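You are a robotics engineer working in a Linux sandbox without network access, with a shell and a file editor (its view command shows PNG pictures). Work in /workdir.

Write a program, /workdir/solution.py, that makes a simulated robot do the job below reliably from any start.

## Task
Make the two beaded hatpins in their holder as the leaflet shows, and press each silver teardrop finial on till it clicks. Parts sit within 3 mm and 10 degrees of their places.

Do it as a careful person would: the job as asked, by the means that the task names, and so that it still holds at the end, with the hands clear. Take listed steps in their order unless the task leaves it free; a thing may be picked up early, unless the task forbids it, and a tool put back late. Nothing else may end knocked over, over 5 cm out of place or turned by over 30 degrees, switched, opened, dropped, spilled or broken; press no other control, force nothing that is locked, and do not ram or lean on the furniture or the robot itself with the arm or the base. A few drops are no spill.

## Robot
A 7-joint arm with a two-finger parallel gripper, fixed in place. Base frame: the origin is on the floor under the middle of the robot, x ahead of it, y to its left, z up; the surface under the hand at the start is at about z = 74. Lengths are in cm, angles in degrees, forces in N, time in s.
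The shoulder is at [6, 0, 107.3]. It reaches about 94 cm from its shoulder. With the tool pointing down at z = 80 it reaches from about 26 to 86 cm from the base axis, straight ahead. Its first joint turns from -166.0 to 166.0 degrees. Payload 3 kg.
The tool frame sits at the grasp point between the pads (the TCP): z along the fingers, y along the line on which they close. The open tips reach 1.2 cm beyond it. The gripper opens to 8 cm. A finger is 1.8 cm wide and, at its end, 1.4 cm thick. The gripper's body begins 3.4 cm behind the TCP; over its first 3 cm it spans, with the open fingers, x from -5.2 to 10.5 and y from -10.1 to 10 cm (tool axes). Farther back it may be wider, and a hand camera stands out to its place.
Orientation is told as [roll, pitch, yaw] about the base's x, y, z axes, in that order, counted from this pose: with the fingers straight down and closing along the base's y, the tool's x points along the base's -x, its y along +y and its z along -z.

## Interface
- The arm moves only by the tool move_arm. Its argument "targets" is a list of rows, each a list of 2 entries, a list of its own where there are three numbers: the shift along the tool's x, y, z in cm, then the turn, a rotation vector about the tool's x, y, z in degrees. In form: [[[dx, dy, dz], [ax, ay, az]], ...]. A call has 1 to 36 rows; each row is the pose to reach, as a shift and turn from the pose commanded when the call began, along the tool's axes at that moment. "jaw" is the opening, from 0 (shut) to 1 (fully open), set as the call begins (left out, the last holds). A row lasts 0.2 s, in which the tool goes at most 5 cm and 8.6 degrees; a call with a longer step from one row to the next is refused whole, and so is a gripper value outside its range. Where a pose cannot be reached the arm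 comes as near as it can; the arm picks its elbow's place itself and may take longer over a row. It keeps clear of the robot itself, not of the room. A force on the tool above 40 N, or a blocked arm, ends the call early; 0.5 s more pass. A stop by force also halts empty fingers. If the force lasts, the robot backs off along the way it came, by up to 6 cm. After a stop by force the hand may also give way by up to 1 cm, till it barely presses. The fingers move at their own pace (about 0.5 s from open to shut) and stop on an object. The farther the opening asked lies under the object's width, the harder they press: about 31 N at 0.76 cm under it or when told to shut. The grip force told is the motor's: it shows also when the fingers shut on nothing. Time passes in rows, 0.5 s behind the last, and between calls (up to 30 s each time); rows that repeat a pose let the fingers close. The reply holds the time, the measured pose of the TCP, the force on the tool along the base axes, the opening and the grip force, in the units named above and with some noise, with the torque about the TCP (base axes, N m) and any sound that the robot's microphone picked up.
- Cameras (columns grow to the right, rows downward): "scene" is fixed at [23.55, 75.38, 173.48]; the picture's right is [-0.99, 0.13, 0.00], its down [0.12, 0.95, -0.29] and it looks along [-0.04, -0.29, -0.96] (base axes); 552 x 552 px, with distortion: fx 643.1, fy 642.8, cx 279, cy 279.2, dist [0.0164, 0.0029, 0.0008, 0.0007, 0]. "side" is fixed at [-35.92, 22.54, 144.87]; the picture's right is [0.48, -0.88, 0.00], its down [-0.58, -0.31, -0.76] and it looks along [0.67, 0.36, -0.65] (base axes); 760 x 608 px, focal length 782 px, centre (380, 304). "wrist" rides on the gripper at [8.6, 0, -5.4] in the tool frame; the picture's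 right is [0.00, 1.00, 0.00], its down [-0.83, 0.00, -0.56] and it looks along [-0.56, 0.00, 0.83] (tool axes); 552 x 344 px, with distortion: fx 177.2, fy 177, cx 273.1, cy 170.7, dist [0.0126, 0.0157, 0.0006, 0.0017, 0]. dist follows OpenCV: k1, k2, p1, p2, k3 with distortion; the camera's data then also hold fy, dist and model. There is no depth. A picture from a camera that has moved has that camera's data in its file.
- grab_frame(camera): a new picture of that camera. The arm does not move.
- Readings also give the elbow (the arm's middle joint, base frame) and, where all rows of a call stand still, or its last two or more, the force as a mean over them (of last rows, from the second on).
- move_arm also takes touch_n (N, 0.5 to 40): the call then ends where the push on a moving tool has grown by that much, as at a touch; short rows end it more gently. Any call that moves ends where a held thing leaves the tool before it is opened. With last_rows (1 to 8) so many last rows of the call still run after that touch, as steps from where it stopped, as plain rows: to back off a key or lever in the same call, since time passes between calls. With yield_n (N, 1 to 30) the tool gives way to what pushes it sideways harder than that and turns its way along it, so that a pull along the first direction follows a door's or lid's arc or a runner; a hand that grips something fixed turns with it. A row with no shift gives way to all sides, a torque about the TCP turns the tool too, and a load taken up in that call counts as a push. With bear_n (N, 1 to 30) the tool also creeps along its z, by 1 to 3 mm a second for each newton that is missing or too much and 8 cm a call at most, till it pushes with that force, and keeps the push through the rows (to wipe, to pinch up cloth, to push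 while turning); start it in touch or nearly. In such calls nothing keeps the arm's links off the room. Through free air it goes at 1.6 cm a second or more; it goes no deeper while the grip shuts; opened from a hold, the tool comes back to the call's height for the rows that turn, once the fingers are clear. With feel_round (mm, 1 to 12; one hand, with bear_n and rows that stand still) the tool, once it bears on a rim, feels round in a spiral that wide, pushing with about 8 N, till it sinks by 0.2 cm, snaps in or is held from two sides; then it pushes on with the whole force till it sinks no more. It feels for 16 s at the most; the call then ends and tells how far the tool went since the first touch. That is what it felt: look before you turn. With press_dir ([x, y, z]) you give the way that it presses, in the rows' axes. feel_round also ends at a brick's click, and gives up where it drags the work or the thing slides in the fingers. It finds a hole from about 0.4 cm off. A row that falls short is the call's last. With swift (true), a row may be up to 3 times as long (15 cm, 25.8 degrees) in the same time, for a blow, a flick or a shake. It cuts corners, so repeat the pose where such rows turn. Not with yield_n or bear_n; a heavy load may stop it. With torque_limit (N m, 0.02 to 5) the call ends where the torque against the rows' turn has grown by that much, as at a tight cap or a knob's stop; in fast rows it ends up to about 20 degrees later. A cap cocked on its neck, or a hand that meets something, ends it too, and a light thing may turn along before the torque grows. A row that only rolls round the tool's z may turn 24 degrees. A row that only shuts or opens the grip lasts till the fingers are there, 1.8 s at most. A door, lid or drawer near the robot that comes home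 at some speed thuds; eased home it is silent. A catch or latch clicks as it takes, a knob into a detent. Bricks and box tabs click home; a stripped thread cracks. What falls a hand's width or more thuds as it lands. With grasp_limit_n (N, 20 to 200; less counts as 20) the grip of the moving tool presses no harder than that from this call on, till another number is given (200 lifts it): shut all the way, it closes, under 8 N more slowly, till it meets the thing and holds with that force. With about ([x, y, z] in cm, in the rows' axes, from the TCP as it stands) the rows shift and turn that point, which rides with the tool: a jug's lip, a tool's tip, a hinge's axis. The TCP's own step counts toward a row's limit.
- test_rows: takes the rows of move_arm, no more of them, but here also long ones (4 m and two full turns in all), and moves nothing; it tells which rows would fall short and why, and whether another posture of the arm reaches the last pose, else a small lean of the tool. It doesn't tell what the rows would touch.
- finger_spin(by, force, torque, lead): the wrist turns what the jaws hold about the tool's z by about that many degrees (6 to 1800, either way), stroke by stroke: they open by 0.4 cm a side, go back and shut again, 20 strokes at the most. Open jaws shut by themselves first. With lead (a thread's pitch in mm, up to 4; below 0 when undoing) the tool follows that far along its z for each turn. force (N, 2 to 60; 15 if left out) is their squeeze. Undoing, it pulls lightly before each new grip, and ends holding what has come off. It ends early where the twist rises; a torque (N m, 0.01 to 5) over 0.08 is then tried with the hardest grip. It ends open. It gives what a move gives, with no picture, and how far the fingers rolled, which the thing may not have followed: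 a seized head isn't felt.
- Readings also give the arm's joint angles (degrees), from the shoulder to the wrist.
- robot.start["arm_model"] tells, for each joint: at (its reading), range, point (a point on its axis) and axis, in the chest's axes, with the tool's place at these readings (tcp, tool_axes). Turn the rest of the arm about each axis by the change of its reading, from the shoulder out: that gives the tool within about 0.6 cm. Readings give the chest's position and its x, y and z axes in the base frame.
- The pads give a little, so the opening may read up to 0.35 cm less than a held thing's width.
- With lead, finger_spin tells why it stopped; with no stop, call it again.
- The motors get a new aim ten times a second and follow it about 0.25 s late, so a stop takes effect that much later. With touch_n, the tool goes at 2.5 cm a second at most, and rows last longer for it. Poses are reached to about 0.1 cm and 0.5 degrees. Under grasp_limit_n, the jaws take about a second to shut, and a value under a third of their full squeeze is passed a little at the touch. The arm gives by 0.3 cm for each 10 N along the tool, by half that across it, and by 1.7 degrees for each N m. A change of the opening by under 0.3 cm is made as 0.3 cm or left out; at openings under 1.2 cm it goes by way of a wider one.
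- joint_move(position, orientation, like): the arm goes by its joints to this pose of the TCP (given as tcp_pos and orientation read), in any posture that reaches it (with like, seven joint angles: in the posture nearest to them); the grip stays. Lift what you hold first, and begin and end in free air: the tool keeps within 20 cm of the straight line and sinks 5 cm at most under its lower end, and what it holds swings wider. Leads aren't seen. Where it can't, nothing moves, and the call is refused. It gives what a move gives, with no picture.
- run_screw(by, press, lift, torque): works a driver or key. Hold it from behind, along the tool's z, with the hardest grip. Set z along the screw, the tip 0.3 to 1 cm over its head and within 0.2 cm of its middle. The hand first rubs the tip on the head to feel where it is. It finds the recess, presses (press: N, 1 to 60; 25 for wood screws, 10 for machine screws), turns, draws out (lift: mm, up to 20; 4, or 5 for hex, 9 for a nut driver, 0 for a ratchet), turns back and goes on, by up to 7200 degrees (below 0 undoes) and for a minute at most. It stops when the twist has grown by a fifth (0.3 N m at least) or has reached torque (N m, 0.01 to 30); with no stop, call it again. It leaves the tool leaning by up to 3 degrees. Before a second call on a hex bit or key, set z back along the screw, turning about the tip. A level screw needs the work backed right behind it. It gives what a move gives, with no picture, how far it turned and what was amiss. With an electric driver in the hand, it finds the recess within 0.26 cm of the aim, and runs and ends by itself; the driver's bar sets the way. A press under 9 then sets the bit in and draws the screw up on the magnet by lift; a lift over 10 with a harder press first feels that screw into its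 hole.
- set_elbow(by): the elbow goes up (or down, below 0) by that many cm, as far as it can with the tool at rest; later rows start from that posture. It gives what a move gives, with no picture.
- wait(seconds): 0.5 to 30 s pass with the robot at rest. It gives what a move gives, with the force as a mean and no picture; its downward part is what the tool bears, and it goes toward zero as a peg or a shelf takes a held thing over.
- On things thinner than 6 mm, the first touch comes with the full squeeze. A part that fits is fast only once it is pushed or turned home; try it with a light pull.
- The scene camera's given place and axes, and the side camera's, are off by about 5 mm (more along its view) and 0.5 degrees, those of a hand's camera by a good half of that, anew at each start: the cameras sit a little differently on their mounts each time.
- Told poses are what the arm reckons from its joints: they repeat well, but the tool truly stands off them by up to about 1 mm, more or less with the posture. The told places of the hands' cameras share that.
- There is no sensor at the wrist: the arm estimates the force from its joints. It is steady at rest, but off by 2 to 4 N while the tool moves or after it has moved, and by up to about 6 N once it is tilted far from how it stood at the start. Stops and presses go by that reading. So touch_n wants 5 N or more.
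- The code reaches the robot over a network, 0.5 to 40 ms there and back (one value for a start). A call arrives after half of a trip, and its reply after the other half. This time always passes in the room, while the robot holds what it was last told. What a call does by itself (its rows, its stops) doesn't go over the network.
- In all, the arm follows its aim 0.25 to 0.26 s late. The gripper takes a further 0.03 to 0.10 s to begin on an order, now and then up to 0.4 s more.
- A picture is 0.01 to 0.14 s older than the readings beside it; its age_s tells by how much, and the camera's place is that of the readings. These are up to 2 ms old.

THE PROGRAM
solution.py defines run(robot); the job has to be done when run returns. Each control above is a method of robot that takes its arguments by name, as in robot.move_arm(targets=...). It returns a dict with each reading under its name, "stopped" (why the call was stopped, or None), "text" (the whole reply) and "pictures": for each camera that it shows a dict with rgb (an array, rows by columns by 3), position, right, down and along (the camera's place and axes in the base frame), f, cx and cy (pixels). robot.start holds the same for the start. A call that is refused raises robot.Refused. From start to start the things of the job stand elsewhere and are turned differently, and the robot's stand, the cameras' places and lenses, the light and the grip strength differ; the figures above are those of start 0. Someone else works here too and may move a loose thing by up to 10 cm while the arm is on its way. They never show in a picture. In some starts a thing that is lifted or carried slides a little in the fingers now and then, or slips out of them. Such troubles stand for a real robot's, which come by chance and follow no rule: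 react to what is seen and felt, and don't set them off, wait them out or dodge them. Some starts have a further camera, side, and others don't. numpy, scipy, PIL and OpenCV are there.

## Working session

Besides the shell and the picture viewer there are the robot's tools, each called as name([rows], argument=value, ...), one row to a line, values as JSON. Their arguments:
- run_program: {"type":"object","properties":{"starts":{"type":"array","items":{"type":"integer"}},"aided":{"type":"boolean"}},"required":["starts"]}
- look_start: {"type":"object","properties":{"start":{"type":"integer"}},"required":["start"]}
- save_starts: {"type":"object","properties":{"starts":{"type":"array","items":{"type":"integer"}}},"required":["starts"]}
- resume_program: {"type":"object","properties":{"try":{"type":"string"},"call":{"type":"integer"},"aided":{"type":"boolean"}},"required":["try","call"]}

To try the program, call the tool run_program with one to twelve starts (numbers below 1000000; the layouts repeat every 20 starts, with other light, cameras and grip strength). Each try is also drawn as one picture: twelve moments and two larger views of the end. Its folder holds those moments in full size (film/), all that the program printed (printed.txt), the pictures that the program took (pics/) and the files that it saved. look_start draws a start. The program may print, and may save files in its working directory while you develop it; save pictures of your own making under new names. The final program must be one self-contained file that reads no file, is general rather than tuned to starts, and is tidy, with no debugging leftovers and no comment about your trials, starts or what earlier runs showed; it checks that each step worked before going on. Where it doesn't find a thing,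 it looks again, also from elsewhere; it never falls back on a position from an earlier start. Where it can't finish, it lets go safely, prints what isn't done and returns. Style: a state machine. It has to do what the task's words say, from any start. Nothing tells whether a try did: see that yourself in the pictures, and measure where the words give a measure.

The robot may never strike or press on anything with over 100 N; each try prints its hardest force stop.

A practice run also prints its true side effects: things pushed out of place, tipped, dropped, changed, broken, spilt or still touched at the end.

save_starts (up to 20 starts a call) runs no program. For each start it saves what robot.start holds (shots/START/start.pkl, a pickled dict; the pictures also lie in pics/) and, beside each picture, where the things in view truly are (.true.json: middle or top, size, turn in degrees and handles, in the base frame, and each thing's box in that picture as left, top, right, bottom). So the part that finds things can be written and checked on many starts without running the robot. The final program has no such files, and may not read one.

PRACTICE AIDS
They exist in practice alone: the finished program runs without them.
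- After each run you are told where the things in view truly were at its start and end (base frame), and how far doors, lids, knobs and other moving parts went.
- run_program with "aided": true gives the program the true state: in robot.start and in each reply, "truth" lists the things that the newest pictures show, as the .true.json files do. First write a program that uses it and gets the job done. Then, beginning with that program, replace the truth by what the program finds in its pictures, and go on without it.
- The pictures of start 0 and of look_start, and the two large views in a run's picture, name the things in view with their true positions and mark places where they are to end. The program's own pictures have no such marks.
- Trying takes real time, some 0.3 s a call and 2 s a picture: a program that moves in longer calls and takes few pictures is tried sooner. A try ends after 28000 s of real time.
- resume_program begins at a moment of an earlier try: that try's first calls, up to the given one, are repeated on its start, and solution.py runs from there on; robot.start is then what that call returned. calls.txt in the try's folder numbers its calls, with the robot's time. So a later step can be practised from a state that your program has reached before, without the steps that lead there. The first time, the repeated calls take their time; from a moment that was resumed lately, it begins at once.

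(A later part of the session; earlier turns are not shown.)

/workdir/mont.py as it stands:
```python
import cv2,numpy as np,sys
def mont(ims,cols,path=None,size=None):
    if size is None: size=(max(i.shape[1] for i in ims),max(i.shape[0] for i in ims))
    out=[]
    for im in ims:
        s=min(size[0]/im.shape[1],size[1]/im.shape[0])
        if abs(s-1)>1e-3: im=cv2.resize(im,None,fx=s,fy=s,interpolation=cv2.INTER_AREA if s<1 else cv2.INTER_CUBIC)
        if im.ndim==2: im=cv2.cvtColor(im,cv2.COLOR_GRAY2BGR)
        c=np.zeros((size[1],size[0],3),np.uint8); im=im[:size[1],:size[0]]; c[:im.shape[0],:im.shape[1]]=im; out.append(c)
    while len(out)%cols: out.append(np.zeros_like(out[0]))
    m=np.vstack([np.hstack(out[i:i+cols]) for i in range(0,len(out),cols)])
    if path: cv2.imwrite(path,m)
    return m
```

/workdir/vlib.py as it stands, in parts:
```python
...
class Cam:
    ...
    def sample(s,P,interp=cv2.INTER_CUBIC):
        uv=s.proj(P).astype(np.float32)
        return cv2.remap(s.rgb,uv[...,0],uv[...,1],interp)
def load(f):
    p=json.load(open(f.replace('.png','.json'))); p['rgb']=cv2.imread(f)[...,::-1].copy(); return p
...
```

resume_program(try="007_start0", call=139, aided=true)

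```text
start 0: the program ran to its end; ended at 192 s after 25 calls; force stops 0; side effects: none; picture: runs/008_start0/film.png
truly, at the start (base frame, cm): hatpin middle [41.5, 53.3, 80.8], turned 119.0 degrees; fluted bead middle [24.4, 49.8, 74.4], turned 83.0 degrees; faceted bead middle [29.2, 45.9, 75.0], turned -8.0 degrees; glass pearl middle [14.8, 66.1, 74.7], turned -19.0 degrees; barrel bead middle [25.8, 39.8, 74.8], turned 153.0 degrees; hatpin middle [46.4, 56.0, 80.8], turned 119.0 degrees; barrel bead middle [0.0, 72.2, 74.8], turned -6.0 degrees; fluted bead middle [8.1, 42.0, 74.4], turned 149.0 degrees; faceted bead middle [1.9, 60.4, 75.8], turned -19.0 degrees; glass pearl middle [19.1, 48.7, 74.7], turned -90.0 degrees; teardrop finial middle [52.4, 47.3, 75.4], turned 9.0 degrees; teardrop finial middle [24.9, 66.1, 74.6], turned -176.0 degrees; hatpin holder middle [24.5, 58.5, 76.8], turned 0.0 degrees; bead board middle [4.5, 57.0, 74.6], turned 0.0 degrees; spare green bead middle [-0.5, 56.5, 75.8], turned 90.0 degrees; pin board middle [45.7, 51.8, 75.8], turned 29.0 degrees
truly, at the end (base frame, cm): hatpin middle [20.9, 58.6, 81.4], turned 90.0 degrees; fluted bead middle [20.8, 58.6, 80.9], turned 82.0 degrees; faceted bead middle [20.9, 58.6, 82.4], turned -9.0 degrees; glass pearl middle [14.8, 66.1, 74.7], turned -19.0 degrees; barrel bead middle [20.9, 58.6, 85.6], turned 154.0 degrees; hatpin middle [28.1, 58.5, 81.4], turned 90.0 degrees; barrel bead middle [0.0, 72.2, 74.8], turned -6.0 degrees; fluted bead middle [8.1, 42.0, 74.4], turned 149.0 degrees; faceted bead middle [1.9, 60.4, 75.8], turned -19.0 degrees; glass pearl middle [20.9, 58.6, 84.1], turned -86.0 degrees; teardrop finial middle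 [20.9, 58.6, 87.4], turned -76.0 degrees; teardrop finial middle [24.9, 66.1, 74.6], turned -176.0 degrees; hatpin holder middle [24.5, 58.5, 76.8], turned 0.0 degrees; bead board middle [4.5, 57.0, 74.6], turned 0.0 degrees; hatpin leaflet middle [23.9, 81.1, 87.3], turned -2.0 degrees; spare green bead middle [-0.5, 56.5, 75.8], turned 90.0 degrees
ial', 'centre': [20.9, 58.7, 87.5], 'yaw': -76.0, 'tilt': 1, 'foot_top_z': [86.5, 88.5]}
p 0 -> [20.86 58.68 89.71] [-0.1, -0.3, 89.7] F [-0.6, -0.7, 9.9] op 0.0 23.5 q [ 74  22   1 115   0  41 -13] 182.5  {'mean force': [-0.67, -0.6, 9.86]}
   truth {'name': 'teardrop finial', 'centre': [20.9, 58.7, 87.5], 'yaw': -76.0, 'tilt': 1, 'foot_top_z': [86.5, 88.5]}
p 0 -> [20.89 58.7  89.68] [-0.1, -0.5, 89.7] F [-0.9, -0.8, 13.6] op 0.0 23.8 q [ 74  22   1 115   0  41 -13] 184.1  {'mean force': [-0.95, -0.85, 13.63]}
   truth {'name': 'teardrop finial', 'centre': [20.9, 58.7, 87.5], 'yaw': -76.0, 'tilt': 1, 'foot_top_z': [86.5, 88.5]}
p 0 -> [20.85 58.76 89.69] [-0.1, -0.6, 89.7] F [-0.8, -0.6, 17.2] op 0.0 24.3 q [ 74  22   1 115   0  41 -13] 185.6  {'mean force': [-0.85, -0.56, 17.22]}
   truth {'name': 'teardrop finial', 'centre': [21.0, 58.7, 87.5], 'yaw': -76.0, 'tilt': 2, 'foot_top_z': [86.5, 88.5]}
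p 0 -> [20.97 58.82 89.65] [-0.2, -0.7, 89.7] F [-0.6, 0.4, 18.2] op 0.0 24.1 q [ 74  22   1 115   0  41 -13] 187.2  {'mean force': [-0.71, 0.41, 18.08]}
   truth {'name': 'teardrop finial', 'centre': [21.0, 58.8, 87.5], 'yaw': -76.0, 'tilt': 4, 'foot_top_z': [86.5, 88.5]}
p 0 -> [20.88 58.81 89.58] [-0.2, -0.7, 89.7] F [0.0, 0.2, 19.4] op 0.0 24.0 q [ 74  22   1 115   0  41 -13] 188.8  {'mean force': [-0.09, 0.08, 19.41], 'heard': 'snap'}
   truth {'name': 'teardrop finial', 'centre': [20.9, 58.8, 87.4], 'yaw': -76.0, 'tilt': 2, 'foot_top_z': [86.4, 88.4]}
p 0 -> [20.9  58.85 89.54] [-0.2, -0.8, 89.7] F [0.3, -0.1, 23.5] op 0.0 24.6 q [ 74  22   1 115   0  40 -13] 190.3  {'mean force': [0.15, -0.24, 23.34]}
   truth {'name': 'teardrop finial', 'centre': [21.0, 58.8, 87.4], 'yaw': -76.0, 'tilt': 2, 'foot_top_z': [86.4, 88.4]}
clock: 190.3
tcp_pos: [20.86, 58.79, 89.52]
orientation: [-0.2, -0.8, 89.7]
ft_force: [0.3, -0.1, 23.5]
mean force: [0.15, -0.24, 23.34]
ft_torque: [-0.02, 0.01, 0.03]
opening: 0.0
grip_force: 24.6
joint angles: [74.7, 22.8, 1.2, 115.4, -0.7, 40.9, -13.4]
elbow: [11.1, 19.18, 133.2]
joints allow a turn about the tool's z of: [160.0, -230.0]
chest position: [-0.02, -0.04, 107.29]
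chest axes: [[1.0, 0.0, 0.0002], [0.0, 1.0, 0.0005], [-0.0002, -0.0005, 1.0]]
go [20.9  58.85 92.54] -> [20.84 58.62 91.23] [0.0, 0.7, 90.2] F [1.1, 0.3, -0.5] op 0.0 24.2 q [ 74  21   1 114  -1  44 -13] 191.5  {'mean force': [0.73, 0.4, -0.61]}
   truth {'name': 'teardrop finial', 'centre': [20.9, 58.6, 87.4], 'yaw': -76.0, 'tilt': 0, 'foot_top_z': [86.5, 88.4]}
```

```bash
cd /workdir; cat runs/008_start0/printed.txt | sed "s/'mean force'[^]]*]//; s/'//g; s/ q \[[^]]*\]//;s/name: teardrop finial, //" | cut -c1-200 | head -24
```

```text
jm [20.85 58.52 96.55] -> [20.89 58.51 96.57] [0.0, 0.0, 90.1] F [-0.1, 0.6, 0.5] op 2.57 0.0 171.8  
jaw 0 -> [20.89 58.51 96.57] [0.0, 0.0, 90.1] F [-0.2, 0.7, 0.6] op 0.0 23.8 173.1  {}
go [20.85 58.52 90.55] -> [20.8  58.5  90.49] [0.0, 0.0, 90.2] F [0.3, 0.9, 1.4] op 0.0 23.9 174.7  {}
go [20.85 58.52 89.15] -> [20.82 58.56 89.75] [0.0, 0.0, 89.7] F [0.0, 0.2, 2.3] op 0.0 24.3 177.8 stopped in row 13: the force on the tool changed by as much as was asked; the commanded pose now lies
   truth {centre: [20.9, 58.6, 87.6], yaw: -76.0, tilt: 0, foot_top_z: [86.6, 88.5]}
p 0 -> [20.83 58.59 89.72] [0.0, -0.1, 89.7] F [-0.4, 0.1, 5.4] op 0.0 24.2 179.4  {}
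   truth {centre: [20.9, 58.6, 87.5], yaw: -76.0, tilt: 1, foot_top_z: [86.6, 88.5]}
p 0 -> [20.84 58.66 89.67] [-0.1, -0.3, 89.7] F [-0.4, -0.7, 8.4] op 0.0 24.4 180.9  {}
   truth {centre: [20.9, 58.7, 87.5], yaw: -76.0, tilt: 1, foot_top_z: [86.5, 88.5]}
p 0 -> [20.86 58.68 89.71] [-0.1, -0.3, 89.7] F [-0.6, -0.7, 9.9] op 0.0 23.5 182.5  {}
   truth {centre: [20.9, 58.7, 87.5], yaw: -76.0, tilt: 1, foot_top_z: [86.5, 88.5]}
p 0 -> [20.89 58.7  89.68] [-0.1, -0.5, 89.7] F [-0.9, -0.8, 13.6] op 0.0 23.8 184.1  {}
   truth {centre: [20.9, 58.7, 87.5], yaw: -76.0, tilt: 1, foot_top_z: [86.5, 88.5]}
p 0 -> [20.85 58.76 89.69] [-0.1, -0.6, 89.7] F [-0.8, -0.6, 17.2] op 0.0 24.3 185.6  {}
   truth {centre: [21.0, 58.7, 87.5], yaw: -76.0, tilt: 2, foot_top_z: [86.5, 88.5]}
p 0 -> [20.97 58.82 89.65] [-0.2, -0.7, 89.7] F [-0.6, 0.4, 18.2] op 0.0 24.1 187.2  {}
   truth {centre: [21.0, 58.8, 87.5], yaw: -76.0, tilt: 4, foot_top_z: [86.5, 88.5]}
p 0 -> [20.88 58.81 89.58] [-0.2, -0.7, 89.7] F [0.0, 0.2, 19.4] op 0.0 24.0 188.8  {, heard: snap}
   truth {centre: [20.9, 58.8, 87.4], yaw: -76.0, tilt: 2, foot_top_z: [86.4, 88.4]}
p 0 -> [20.9  58.85 89.54] [-0.2, -0.8, 89.7] F [0.3, -0.1, 23.5] op 0.0 24.6 190.3  {}
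   truth {centre: [21.0, 58.8, 87.4], yaw: -76.0, tilt: 2, foot_top_z: [86.4, 88.4]}
clock: 190.3
tcp_pos: [20.86, 58.79, 89.52]
orientation: [-0.2, -0.8, 89.7]
```

```bash
cd /workdir; cat >> vlib.py <<'E'
def ortho(cam,o,e1,e2,w,h,px,tick=1):
    X,Y=np.meshgrid(np.arange(-w,w+1e-6,px),np.arange(h,-h-1e-6,-px))
    im=cam.sample(np.array(o)+X[...,None]*np.array(e1,float)+Y[...,None]*np.array(e2,float))
    im=(255*(im[...,::-1]/255.)**0.6).astype(np.uint8).copy(); ov=im.copy()
    for v in np.arange(-w,w+.01,tick): k=int(round((v+w)/px)); cv2.line(ov,(k,0),(k,im.shape[0]),(0,0,255) if abs(v)<1e-3 else (0,255,0),1)
    for v in np.arange(-h,h+.01,tick): k=int(round((v+h)/px)); cv2.line(ov,(0,k),(im.shape[1],k),(0,0,255) if abs(v)<1e-3 else (0,255,0),1)
    return cv2.addWeighted(im,0.75,ov,0.25,0)
E
python3 -c "
from vlib import *
from mont import *
fix=np.load('fix0.npy')
L5=pickle.load(open('runs/005_start0/log.pkl','rb'));L6=pickle.load(open('runs/006_start0/log.pkl','rb'));L7=pickle.load(open('runs/007_start0/log.pkl','rb'))
W=lambda r:Cam(r['pictures']['wrist'],fix)
X,Y,Z=np.eye(3); e=np.array([np.cos(np.radians(29)),np.sin(np.radians(29)),0]); f=np.cross(Z,e)
ims=[ortho(W(L5[4]),(24.43,58.55,79.6),X,Y,9,6,0.03),ortho(W(L5[5]),(24.43,58.55-2.2,77),X,Z,9,6,0.03),ortho(W(L5[5]),(24.43,58.55-4.1,77),X,Z,9,6,0.03),
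 ortho(W(L7[4]),(45.7,51.8,77.6),e,f,9,9,0.04),ortho(W(L7[4]),(45.7,51.8,74.8),e,f,9,9,0.04),ortho(W(L5[0]),(4.5,57,74.8),X,Y,10,10,0.04)]
c=W(L7[13]); n=np.array([20.87,58.53,0])-c.C; n[2]=0; n/=np.linalg.norm(n)
ims.append(ortho(c,(20.87,58.53,84.1),Z,np.cross(Z,n),5,2,0.016,0.5))
c=W(L6[1]); ims.append(ortho(c,(41.5,53.3,82),Z,e,5,2,0.016,0.5))
c=W(L7[1]); e9=np.array([np.cos(np.radians(9)),np.sin(np.radians(9)),0]); ims.append(ortho(c,(52.4,47.2,75.4),e9,np.cross(Z,e9),2,1.5,0.007,0.5))
mont(ims,3,'v/a.png',(626,450))
"
```

```text
(no output)
```

View /workdir/v/a.png

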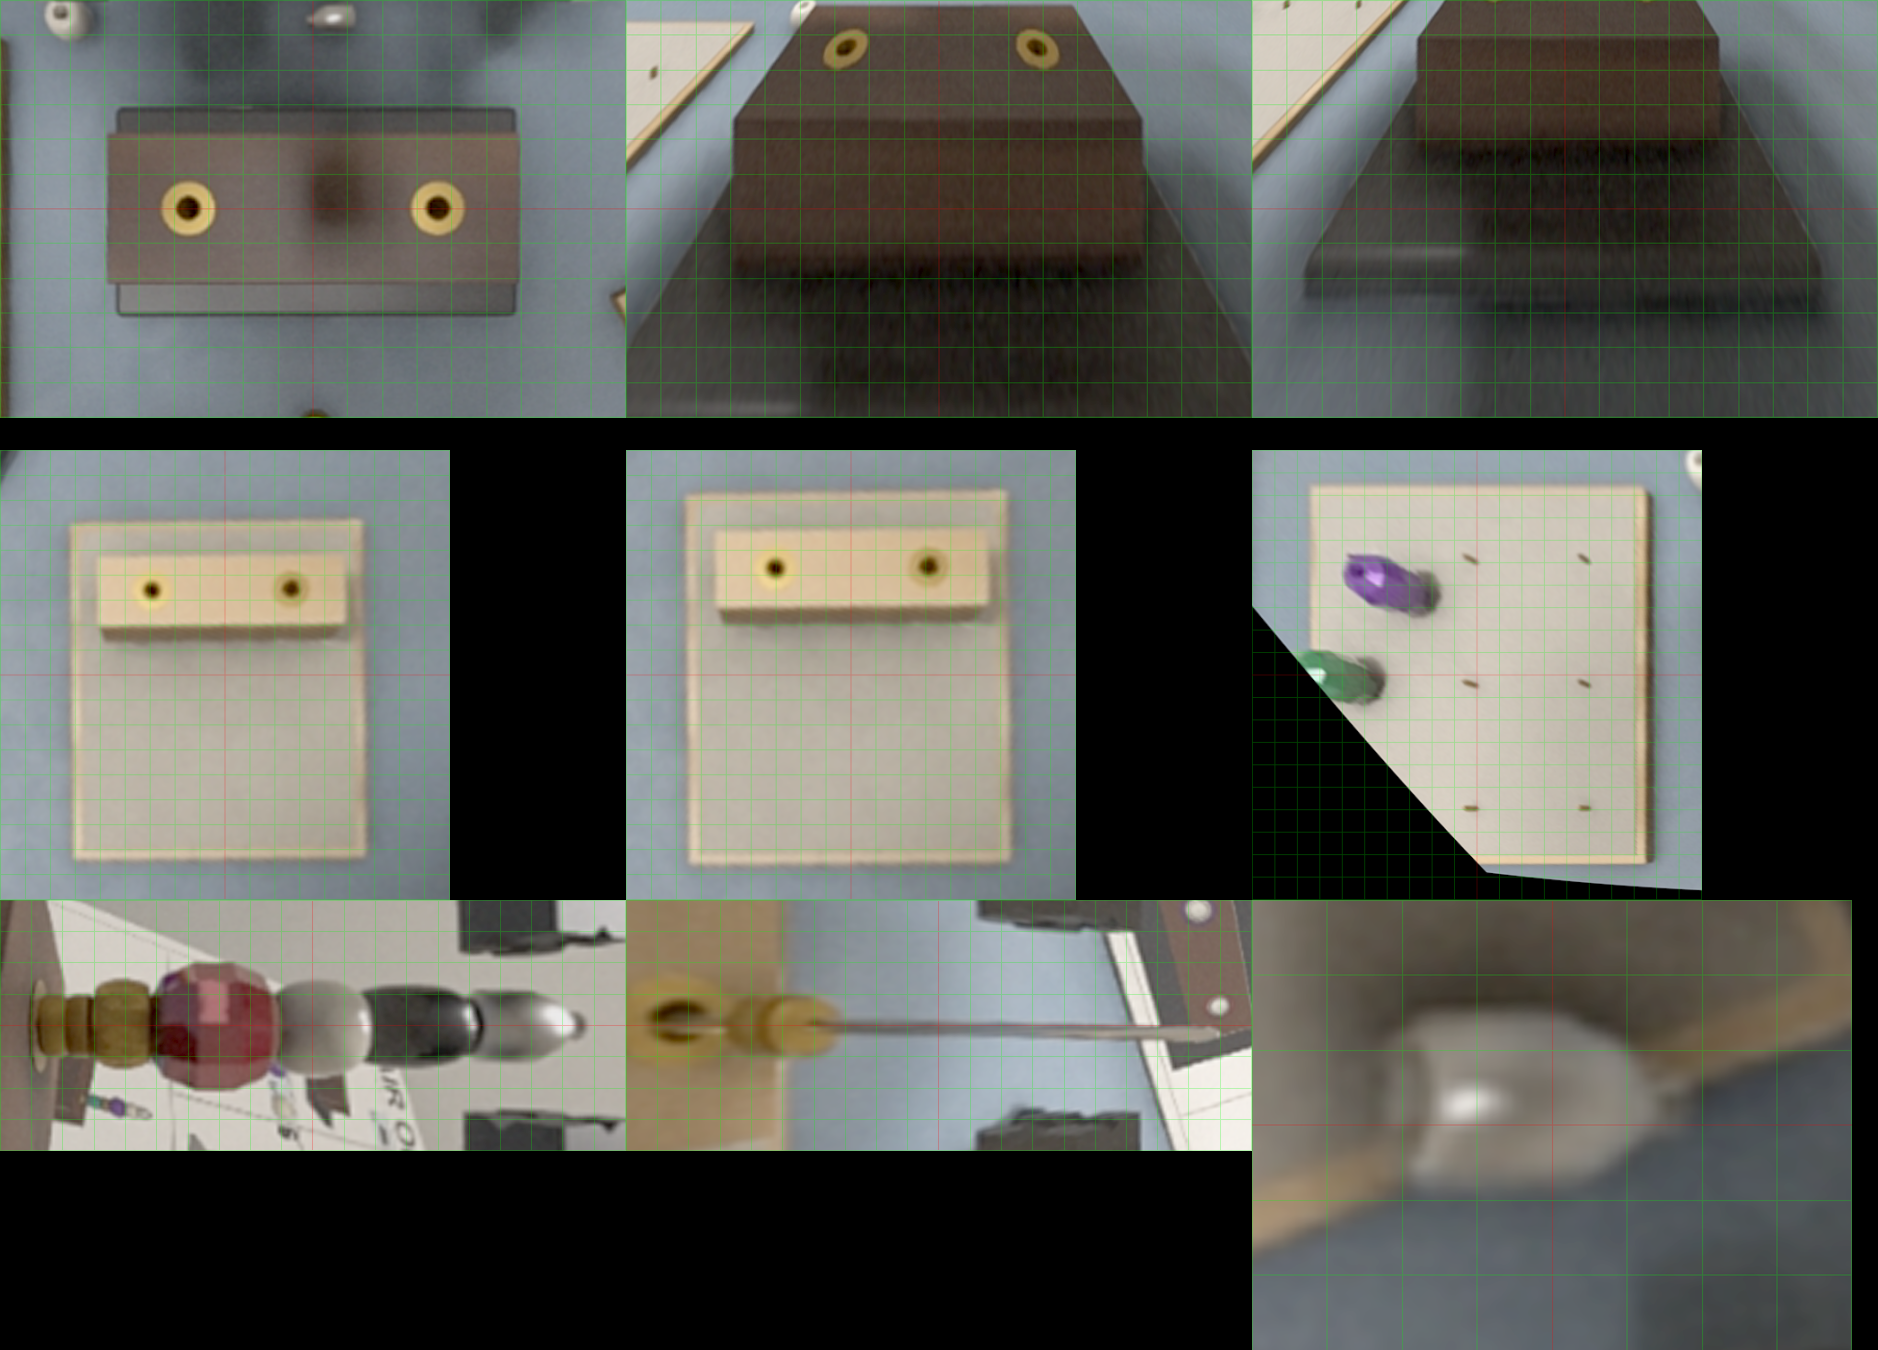

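```bash
mkdir -p /workdir/src; cd /workdir/src; cat > a_head.py <<'E'
"""Make two beaded hatpins in their holder and press their finials home.

The wrist camera is calibrated on the holder's sockets and surveys the table.  Each part is then measured by
fitting its outline to several pictures, gripped in a pose that a height map shows to be free, measured again in
the hand and put in its place.  A state machine (class Job) runs the steps and checks each of them.

Lengths are in cm, angles in degrees, forces in N; places are in the robot's base frame.
"""
from dataclasses import dataclass, field
from functools import cached_property

import cv2
import numpy as np
from scipy import ndimage
from scipy.optimize import least_squares
from scipy.spatial.transform import Rotation

UP = np.array([0.0, 0.0, 1.0])
NOMINAL_TABLE = 74.0

# The kit.
HOLDER_BASE = (7.8, 4.1, 1.6)           # half length, half width, height
HOLDER_BLOCK = (6.0, 2.2, 5.6)
SOCKET_OFFSET = 3.6
SOCKET_RADIUS = 0.75
BOARD_HEIGHT = 0.8
BEAD_BOARD = (7.5, 8.5)                 # half sizes
PIN_BOARD = (6.5, 7.5)
PIN_BLOCK = (5.0, 1.5, 3.6)
PIN_BLOCK_OFFSET = 3.45
PIN_SPACING = 5.6
PEG_HEIGHT = 1.3
LEAFLET_HALF_WIDTH, LEAFLET_LENGTH, LEAFLET_LEAN = 21.3, 30.0, 29.0
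CLUTTER_HEIGHT = 3.0
PIN_RADIUS = 0.12
PIN_FOOT, PIN_TIP = -4.28, 7.02         # from the middle of the collar
COLLAR_SEATED = 0.48                    # middle of the collar over the socket
COLLAR_STORED = 5.48                    # middle of the collar over the table, in the pin board

# The hand, in the tool's axes.
CAMERA_PLACE = np.array([8.6, 0.0, -5.4])
CAMERA_PITCH = 34.2
FINGER_TIP, FINGER_HALF_WIDTH, FINGER_THICKNESS = 1.2, 0.9, 1.4


class Trouble(Exception):
    """A step did not work; the state machine decides how to go on."""


# ---------------------------------------------------------------------------------------------- geometry

def unit(v):
    v = np.asarray(v, float)
    return v / np.maximum(np.linalg.norm(v, axis=-1, keepdims=True), 1e-12)


def heading(angle):
    return np.array([np.cos(np.radians(angle)), np.sin(np.radians(angle)), 0.0])


def bearing(v):
    return float(np.degrees(np.arctan2(v[1], v[0])))


def angle_between(a, b):
    return float(np.degrees(np.arccos(np.clip(unit(a) @ unit(b), -1, 1))))


def turn(axis, angle):
    """The rotation about a coordinate axis (0, 1 or 2)."""
    c, s = np.cos(np.radians(angle)), np.sin(np.radians(angle))
    i, j = (axis + 1) % 3, (axis + 2) % 3
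    matrix = np.eye(3)
    matrix[i, i], matrix[i, j], matrix[j, i], matrix[j, j] = c, -s, s, c
    return matrix


FINGERS_DOWN = np.diag([-1.0, 1.0, -1.0])


def attitude(yaw, tilt=0.0, roll=0.0):
    """The tool's axes.  The camera looks along `yaw`; a positive tilt raises it, leaning the hand away from it."""
    return turn(2, yaw) @ FINGERS_DOWN @ turn(1, tilt) @ turn(0, roll)


def cross_axes(axis):
    """Two unit vectors at right angles to an axis and to each other."""
    first = unit(np.cross(axis, UP if abs(axis[2]) < 0.9 else np.array([0.0, 1.0, 0.0])))
    return first, np.cross(axis, first)


def lattice(*ranges):
    return np.stack(np.meshgrid(*ranges, indexing="ij"), -1).reshape(-1, len(ranges))


def span(half, step):
    count = int(round(half / step))
    return np.arange(-count, count + 1) * step


@dataclass
class Frame:
    """A place on the table with a direction."""
    origin: np.ndarray
    yaw: float

    def at(self, along, across, up=0.0):
        return self.origin + np.stack(np.broadcast_arrays(along, across, up), -1) @ turn(2, self.yaw).T

    def local(self, points):
        return (points - self.origin) @ turn(2, self.yaw)

    def covers(self, points, half, margin=0.0):
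        return np.all(np.abs(self.local(points)[..., :2]) < np.add(half[:2], margin), -1)

E
cat > b_view.py <<'E'

# ---------------------------------------------------------------------------------------------- pictures

class View:
    """One picture with its camera.  `mount` corrects the told place (3 values) and axes (a rotation vector)."""

    def __init__(self, picture, mount=np.zeros(6)):
        self.picture = picture
        told = np.array([picture["right"], picture["down"], picture["along"]], float).T
        self.told_axes = Rotation.from_matrix(told).as_matrix()
        self.eye = np.asarray(picture["position"], float) + self.told_axes @ mount[:3]
        self.axes = self.told_axes @ Rotation.from_rotvec(mount[3:]).as_matrix()
        self.focal = np.array([picture["f"], picture.get("fy", picture["f"])])
        self.middle = np.array([picture["cx"], picture["cy"]])
        self.dist = np.asarray(picture.get("dist", np.zeros(5)), float)
        self.size = np.array(picture["rgb"].shape[1::-1])
        self.hidden = np.zeros(picture["rgb"].shape[:2], np.float32)

    def project(self, points):
        """Pixels of points; those behind the camera or far off its axis land outside the picture."""
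        local = (points - self.eye) @ self.axes
        depth = np.maximum(local[..., 2], 1e-3)
        x, y = np.clip(local[..., 0] / depth, -3, 3), np.clip(local[..., 1] / depth, -3, 3)
        k1, k2, p1, p2, k3 = self.dist
        r2 = x * x + y * y
        gain = 1 + r2 * (k1 + r2 * (k2 + r2 * k3))
        bent = np.stack([x * gain + 2 * p1 * x * y + p2 * (r2 + 2 * x * x),
                         y * gain + 2 * p2 * x * y + p1 * (r2 + 2 * y * y)], -1)
        return bent * self.focal + self.middle

    @staticmethod
    def read(image, pixels, outside=0.0):
        """Interpolated values of an image at an array of pixels."""
        flat = pixels.reshape(-1, 2).astype(np.float32)
        count = len(flat)
        rows = np.resize(flat, (-(-count // 1024), 1024, 2))
        values = cv2.remap(image, rows, None, cv2.INTER_LINEAR, borderValue=(outside,) * 4)
        return values.reshape((-1,) + image.shape[2:])[:count].reshape(pixels.shape[:-1] + image.shape[2:])

    @cached_property
    def log(self):
        return np.log(self.picture["rgb"].astype(np.float32) + 12)

    def colour(self, points):
        return self.read(self.log, self.project(points))

    def sees(self, points):
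        return self.read(self.hidden, self.project(points), outside=1.0) < 0.01

E
cat > c_holder.py <<'E'

def disc_kernel(inner, outer, cell):
    offsets = span(outer + cell, cell)
    radius = np.hypot(*np.meshgrid(offsets, offsets))
    kernel = np.clip((outer - radius) / cell + 0.5, 0, 1) - (np.clip((inner - radius) / cell + 0.5, 0, 1) if inner else 0)
    return (kernel / kernel.sum()).astype(np.float32)


def local_peaks(score, size, least, most):
    """Rows and columns of the highest local maxima."""
    peaks = np.argwhere((score == ndimage.maximum_filter(score, size)) & (score > least))
    return peaks[np.argsort(-score[tuple(peaks.T)])][:most]


def find_sockets(view):
    """Pairs of brass rings on dark wood, best first: (score, the two places)."""
    cell, height = 0.2, NOMINAL_TABLE + HOLDER_BLOCK[2]
    xs, ys = np.arange(-40, 95, cell), np.arange(-95, 95, cell)
    points = np.stack(np.broadcast_arrays(xs[None, :], ys[:, None], height), -1)
    colour = view.colour(points)
    seen = cv2.erode(view.sees(points).astype(np.uint8), np.ones((17, 17), np.uint8))
    ring, around = (cv2.filter2D(colour, -1, disc_kernel(*radii, cell)) for radii in ((0.3, 0.7), (1.0, 1.6)))
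    rise = ring - around
    wooden = around[..., 0] - around[..., 2]
    score = np.minimum(rise[..., 1], 2 * (rise[..., 1] - rise[..., 2])) * seen * (wooden > 0.03)
    peaks = local_peaks(score, 9, 0.08, 40)
    pairs = []
    for i, first in enumerate(peaks):
        for second in peaks[:i]:
            places = points[tuple(first)], points[tuple(second)]
            if abs(np.linalg.norm(places[0] - places[1]) - 2 * SOCKET_OFFSET) > 0.55:
                continue
            top = Frame(np.mean(places, 0), bearing(places[0] - places[1]))
            wood = view.colour(top.at(*lattice([-5.2, -2, -1, 0, 1, 2, 5.2], [-1.4, 0, 1.4]).T))
            odd = np.abs(wood - np.median(wood, 0)).mean()
            if np.median(wood[:, 0] - wood[:, 1]) > 0.05:
                pairs.append((min(score[tuple(first)], score[tuple(second)]) - odd, np.array(places)))
    return sorted((pair for pair in pairs if pair[0] > 0.03), key=lambda pair: -pair[0])

E
cd ..; cat > build.sh <<'E'
#!/bin/bash
cd /workdir; cat src/[a-z]_*.py > hatpin.py
E
chmod +x build.sh; ./build.sh; cat > t3.py <<'E'
from hatpin import *
import pickle,time
for i in range(20):
    s=pickle.load(open(f'shots/{i}/start.pkl','rb')); o=[]
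    for c,p in s['pictures'].items():
        t=time.time(); r=find_sockets(View(p))
        o.append(c[:3]+' '+' '.join(f'{a:.2f}@{b.mean(0)[0]:.1f},{b.mean(0)[1]:.1f}' for a,b in r[:3]))
    print(i,' | '.join(o),round(time.time()-t,2))
E
python3 t3.py
```

```text
0 sce 0.11@24.8,59.3 0.04@2.1,63.6 | wri 0.10@24.2,58.6 | sid 0.07@5.5,60.7 0.05@5.0,61.7 0.17
1 sce 0.29@28.5,53.4 | wri  | sid  0.18
2 sce 0.36@19.0,63.2 | wri  | sid 0.07@19.0,63.2 0.17
3 sce 0.19@19.1,69.0 0.05@34.6,56.7 | wri  | sid  0.15
4 sce 0.18@59.1,30.9 0.06@66.5,17.8 | wri  | sid 0.04@40.8,53.9 0.17
5 sce 0.40@47.9,34.6 | wri  | sid 0.10@48.6,34.7 0.04@11.7,48.6 0.17
6 sce  | wri  | sid 0.46@29.4,59.0 0.16
7 sce 0.43@28.4,69.7 | wri 0.05@29.4,68.2 | sid  0.17
8 sce  | wri  | sid 0.20@25.0,63.8 0.16
9 sce 0.30@56.3,34.8 0.05@34.7,33.5 0.05@69.2,16.8 | wri  | sid  0.2
10 sce 0.19@24.3,63.2 0.15@-22.3,68.5 0.13@-20.4,69.8 | wri 0.10@24.2,63.1 | sid 0.12@24.9,64.0 0.2
11 sce 0.35@29.4,69.4 0.05@41.6,62.0 | wri 0.08@29.0,68.2 | sid 0.07@0.9,59.6 0.04@-1.1,60.5 0.2
12 sce 0.29@25.4,62.8 0.07@40.0,53.0 | wri 0.06@39.2,51.2 0.04@38.1,52.4 | sid  0.17
13 sce 0.43@25.1,58.7 0.11@-19.5,62.7 | wri  | sid  0.18
14 sce 0.29@15.2,52.9 | wri  | sid  0.17
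15 sce 0.45@55.4,35.7 | wri  | sid  0.17
16 sce 0.27@19.4,69.6 | wri  | sid  0.16
17 sce 0.31@23.8,57.8 0.05@41.9,49.4 | wri  | sid  0.17
18 sce 0.41@62.5,35.5 | wri  | sid 0.07@63.0,34.2 0.16
19 sce 0.13@55.0,28.4 | wri  | sid  0.23
```

```bash
cd /workdir; ls; cat build.sh; cat src/a_head.py src/b_view.py src/c_holder.py
```

```text
__pycache__
build.sh
fix0.npy
hatpin.py
mont.py
pics
runs
shots
solution.py
src
start0
t1.py
t2.py
t3.py
truth.py
v
vlib.py
xlib.py
#!/bin/bash
cd /workdir; cat src/[a-z]_*.py > hatpin.py
"""Make two beaded hatpins in their holder and press their finials home.

The wrist camera is calibrated on the holder's sockets and surveys the table.  Each part is then measured by
fitting its outline to several pictures, gripped in a pose that a height map shows to be free, measured again in
the hand and put in its place.  A state machine (class Job) runs the steps and checks each of them.

Lengths are in cm, angles in degrees, forces in N; places are in the robot's base frame.
"""
from dataclasses import dataclass, field
from functools import cached_property

import cv2
import numpy as np
from scipy import ndimage
from scipy.optimize import least_squares
from scipy.spatial.transform import Rotation

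UP = np.array([0.0, 0.0, 1.0])
NOMINAL_TABLE = 74.0

# The kit.
HOLDER_BASE = (7.8, 4.1, 1.6)           # half length, half width, height
HOLDER_BLOCK = (6.0, 2.2, 5.6)
SOCKET_OFFSET = 3.6
SOCKET_RADIUS = 0.75
BOARD_HEIGHT = 0.8
BEAD_BOARD = (7.5, 8.5)                 # half sizes
PIN_BOARD = (6.5, 7.5)
PIN_BLOCK = (5.0, 1.5, 3.6)
PIN_BLOCK_OFFSET = 3.45
PIN_SPACING = 5.6
PEG_HEIGHT = 1.3
LEAFLET_HALF_WIDTH, LEAFLET_LENGTH, LEAFLET_LEAN = 21.3, 30.0, 29.0
CLUTTER_HEIGHT = 3.0
PIN_RADIUS = 0.12
PIN_FOOT, PIN_TIP = -4.28, 7.02         # from the middle of the collar
COLLAR_SEATED = 0.48                    # middle of the collar over the socket
COLLAR_STORED = 5.48                    # middle of the collar over the table, in the pin board

# The hand, in the tool's axes.
CAMERA_PLACE = np.array([8.6, 0.0, -5.4])
CAMERA_PITCH = 34.2
FINGER_TIP, FINGER_HALF_WIDTH, FINGER_THICKNESS = 1.2, 0.9, 1.4


class Trouble(Exception):
    """A step did not work; the state machine decides how to go on."""


# ---------------------------------------------------------------------------------------------- geometry

def unit(v):
    v = np.asarray(v, float)
    return v / np.maximum(np.linalg.norm(v, axis=-1, keepdims=True), 1e-12)


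def heading(angle):
    return np.array([np.cos(np.radians(angle)), np.sin(np.radians(angle)), 0.0])


def bearing(v):
    return float(np.degrees(np.arctan2(v[1], v[0])))


def angle_between(a, b):
    return float(np.degrees(np.arccos(np.clip(unit(a) @ unit(b), -1, 1))))


def turn(axis, angle):
    """The rotation about a coordinate axis (0, 1 or 2)."""
    c, s = np.cos(np.radians(angle)), np.sin(np.radians(angle))
    i, j = (axis + 1) % 3, (axis + 2) % 3
    matrix = np.eye(3)
    matrix[i, i], matrix[i, j], matrix[j, i], matrix[j, j] = c, -s, s, c
    return matrix


FINGERS_DOWN = np.diag([-1.0, 1.0, -1.0])


def attitude(yaw, tilt=0.0, roll=0.0):
    """The tool's axes.  The camera looks along `yaw`; a positive tilt raises it, leaning the hand away from it."""
    return turn(2, yaw) @ FINGERS_DOWN @ turn(1, tilt) @ turn(0, roll)


def cross_axes(axis):
    """Two unit vectors at right angles to an axis and to each other."""
    first = unit(np.cross(axis, UP if abs(axis[2]) < 0.9 else np.array([0.0, 1.0, 0.0])))
    return first, np.cross(axis, first)


def lattice(*ranges):
    return np.stack(np.meshgrid(*ranges, indexing="ij"), -1).reshape(-1, len(ranges))


def span(half, step):
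    count = int(round(half / step))
    return np.arange(-count, count + 1) * step


@dataclass
class Frame:
    """A place on the table with a direction."""
    origin: np.ndarray
    yaw: float

    def at(self, along, across, up=0.0):
        return self.origin + np.stack(np.broadcast_arrays(along, across, up), -1) @ turn(2, self.yaw).T

    def local(self, points):
        return (points - self.origin) @ turn(2, self.yaw)

    def covers(self, points, half, margin=0.0):
        return np.all(np.abs(self.local(points)[..., :2]) < np.add(half[:2], margin), -1)


# ---------------------------------------------------------------------------------------------- pictures

class View:
    """One picture with its camera.  `mount` corrects the told place (3 values) and axes (a rotation vector)."""

    def __init__(self, picture, mount=np.zeros(6)):
        self.picture = picture
        told = np.array([picture["right"], picture["down"], picture["along"]], float).T
        self.told_axes = Rotation.from_matrix(told).as_matrix()
        self.eye = np.asarray(picture["position"], float) + self.told_axes @ mount[:3]
        self.axes = self.told_axes @ Rotation.from_rotvec(mount[3:]).as_matrix()
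        self.focal = np.array([picture["f"], picture.get("fy", picture["f"])])
        self.middle = np.array([picture["cx"], picture["cy"]])
        self.dist = np.asarray(picture.get("dist", np.zeros(5)), float)
        self.size = np.array(picture["rgb"].shape[1::-1])
        self.hidden = np.zeros(picture["rgb"].shape[:2], np.float32)

    def project(self, points):
        """Pixels of points; those behind the camera or far off its axis land outside the picture."""
        local = (points - self.eye) @ self.axes
        depth = np.maximum(local[..., 2], 1e-3)
        x, y = np.clip(local[..., 0] / depth, -3, 3), np.clip(local[..., 1] / depth, -3, 3)
        k1, k2, p1, p2, k3 = self.dist
        r2 = x * x + y * y
        gain = 1 + r2 * (k1 + r2 * (k2 + r2 * k3))
        bent = np.stack([x * gain + 2 * p1 * x * y + p2 * (r2 + 2 * x * x),
                         y * gain + 2 * p2 * x * y + p1 * (r2 + 2 * y * y)], -1)
        return bent * self.focal + self.middle

    @staticmethod
    def read(image, pixels, outside=0.0):
        """Interpolated values of an image at an array of pixels."""
        flat = pixels.reshape(-1, 2).astype(np.float32)
        count = len(flat)
        rows = np.resize(flat, (-(-count // 1024), 1024, 2))
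        values = cv2.remap(image, rows, None, cv2.INTER_LINEAR, borderValue=(outside,) * 4)
        return values.reshape((-1,) + image.shape[2:])[:count].reshape(pixels.shape[:-1] + image.shape[2:])

    @cached_property
    def log(self):
        return np.log(self.picture["rgb"].astype(np.float32) + 12)

    def colour(self, points):
        return self.read(self.log, self.project(points))

    def sees(self, points):
        return self.read(self.hidden, self.project(points), outside=1.0) < 0.01


def disc_kernel(inner, outer, cell):
    offsets = span(outer + cell, cell)
    radius = np.hypot(*np.meshgrid(offsets, offsets))
    kernel = np.clip((outer - radius) / cell + 0.5, 0, 1) - (np.clip((inner - radius) / cell + 0.5, 0, 1) if inner else 0)
    return (kernel / kernel.sum()).astype(np.float32)


def local_peaks(score, size, least, most):
    """Rows and columns of the highest local maxima."""
    peaks = np.argwhere((score == ndimage.maximum_filter(score, size)) & (score > least))
    return peaks[np.argsort(-score[tuple(peaks.T)])][:most]


def find_sockets(view):
    """Pairs of brass rings on dark wood, best first: (score, the two places)."""
    cell, height = 0.2, NOMINAL_TABLE + HOLDER_BLOCK[2]
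    xs, ys = np.arange(-40, 95, cell), np.arange(-95, 95, cell)
    points = np.stack(np.broadcast_arrays(xs[None, :], ys[:, None], height), -1)
    colour = view.colour(points)
    seen = cv2.erode(view.sees(points).astype(np.uint8), np.ones((17, 17), np.uint8))
    ring, around = (cv2.filter2D(colour, -1, disc_kernel(*radii, cell)) for radii in ((0.3, 0.7), (1.0, 1.6)))
    rise = ring - around
    wooden = around[..., 0] - around[..., 2]
    score = np.minimum(rise[..., 1], 2 * (rise[..., 1] - rise[..., 2])) * seen * (wooden > 0.03)
    peaks = local_peaks(score, 9, 0.08, 40)
    pairs = []
    for i, first in enumerate(peaks):
        for second in peaks[:i]:
            places = points[tuple(first)], points[tuple(second)]
            if abs(np.linalg.norm(places[0] - places[1]) - 2 * SOCKET_OFFSET) > 0.55:
                continue
            top = Frame(np.mean(places, 0), bearing(places[0] - places[1]))
            wood = view.colour(top.at(*lattice([-5.2, -2, -1, 0, 1, 2, 5.2], [-1.4, 0, 1.4]).T))
            odd = np.abs(wood - np.median(wood, 0)).mean()
            if np.median(wood[:, 0] - wood[:, 1]) > 0.05:
                pairs.append((min(score[tuple(first)], score[tuple(second)]) - odd, np.array(places)))
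    return sorted((pair for pair in pairs if pair[0] > 0.03), key=lambda pair: -pair[0])
```

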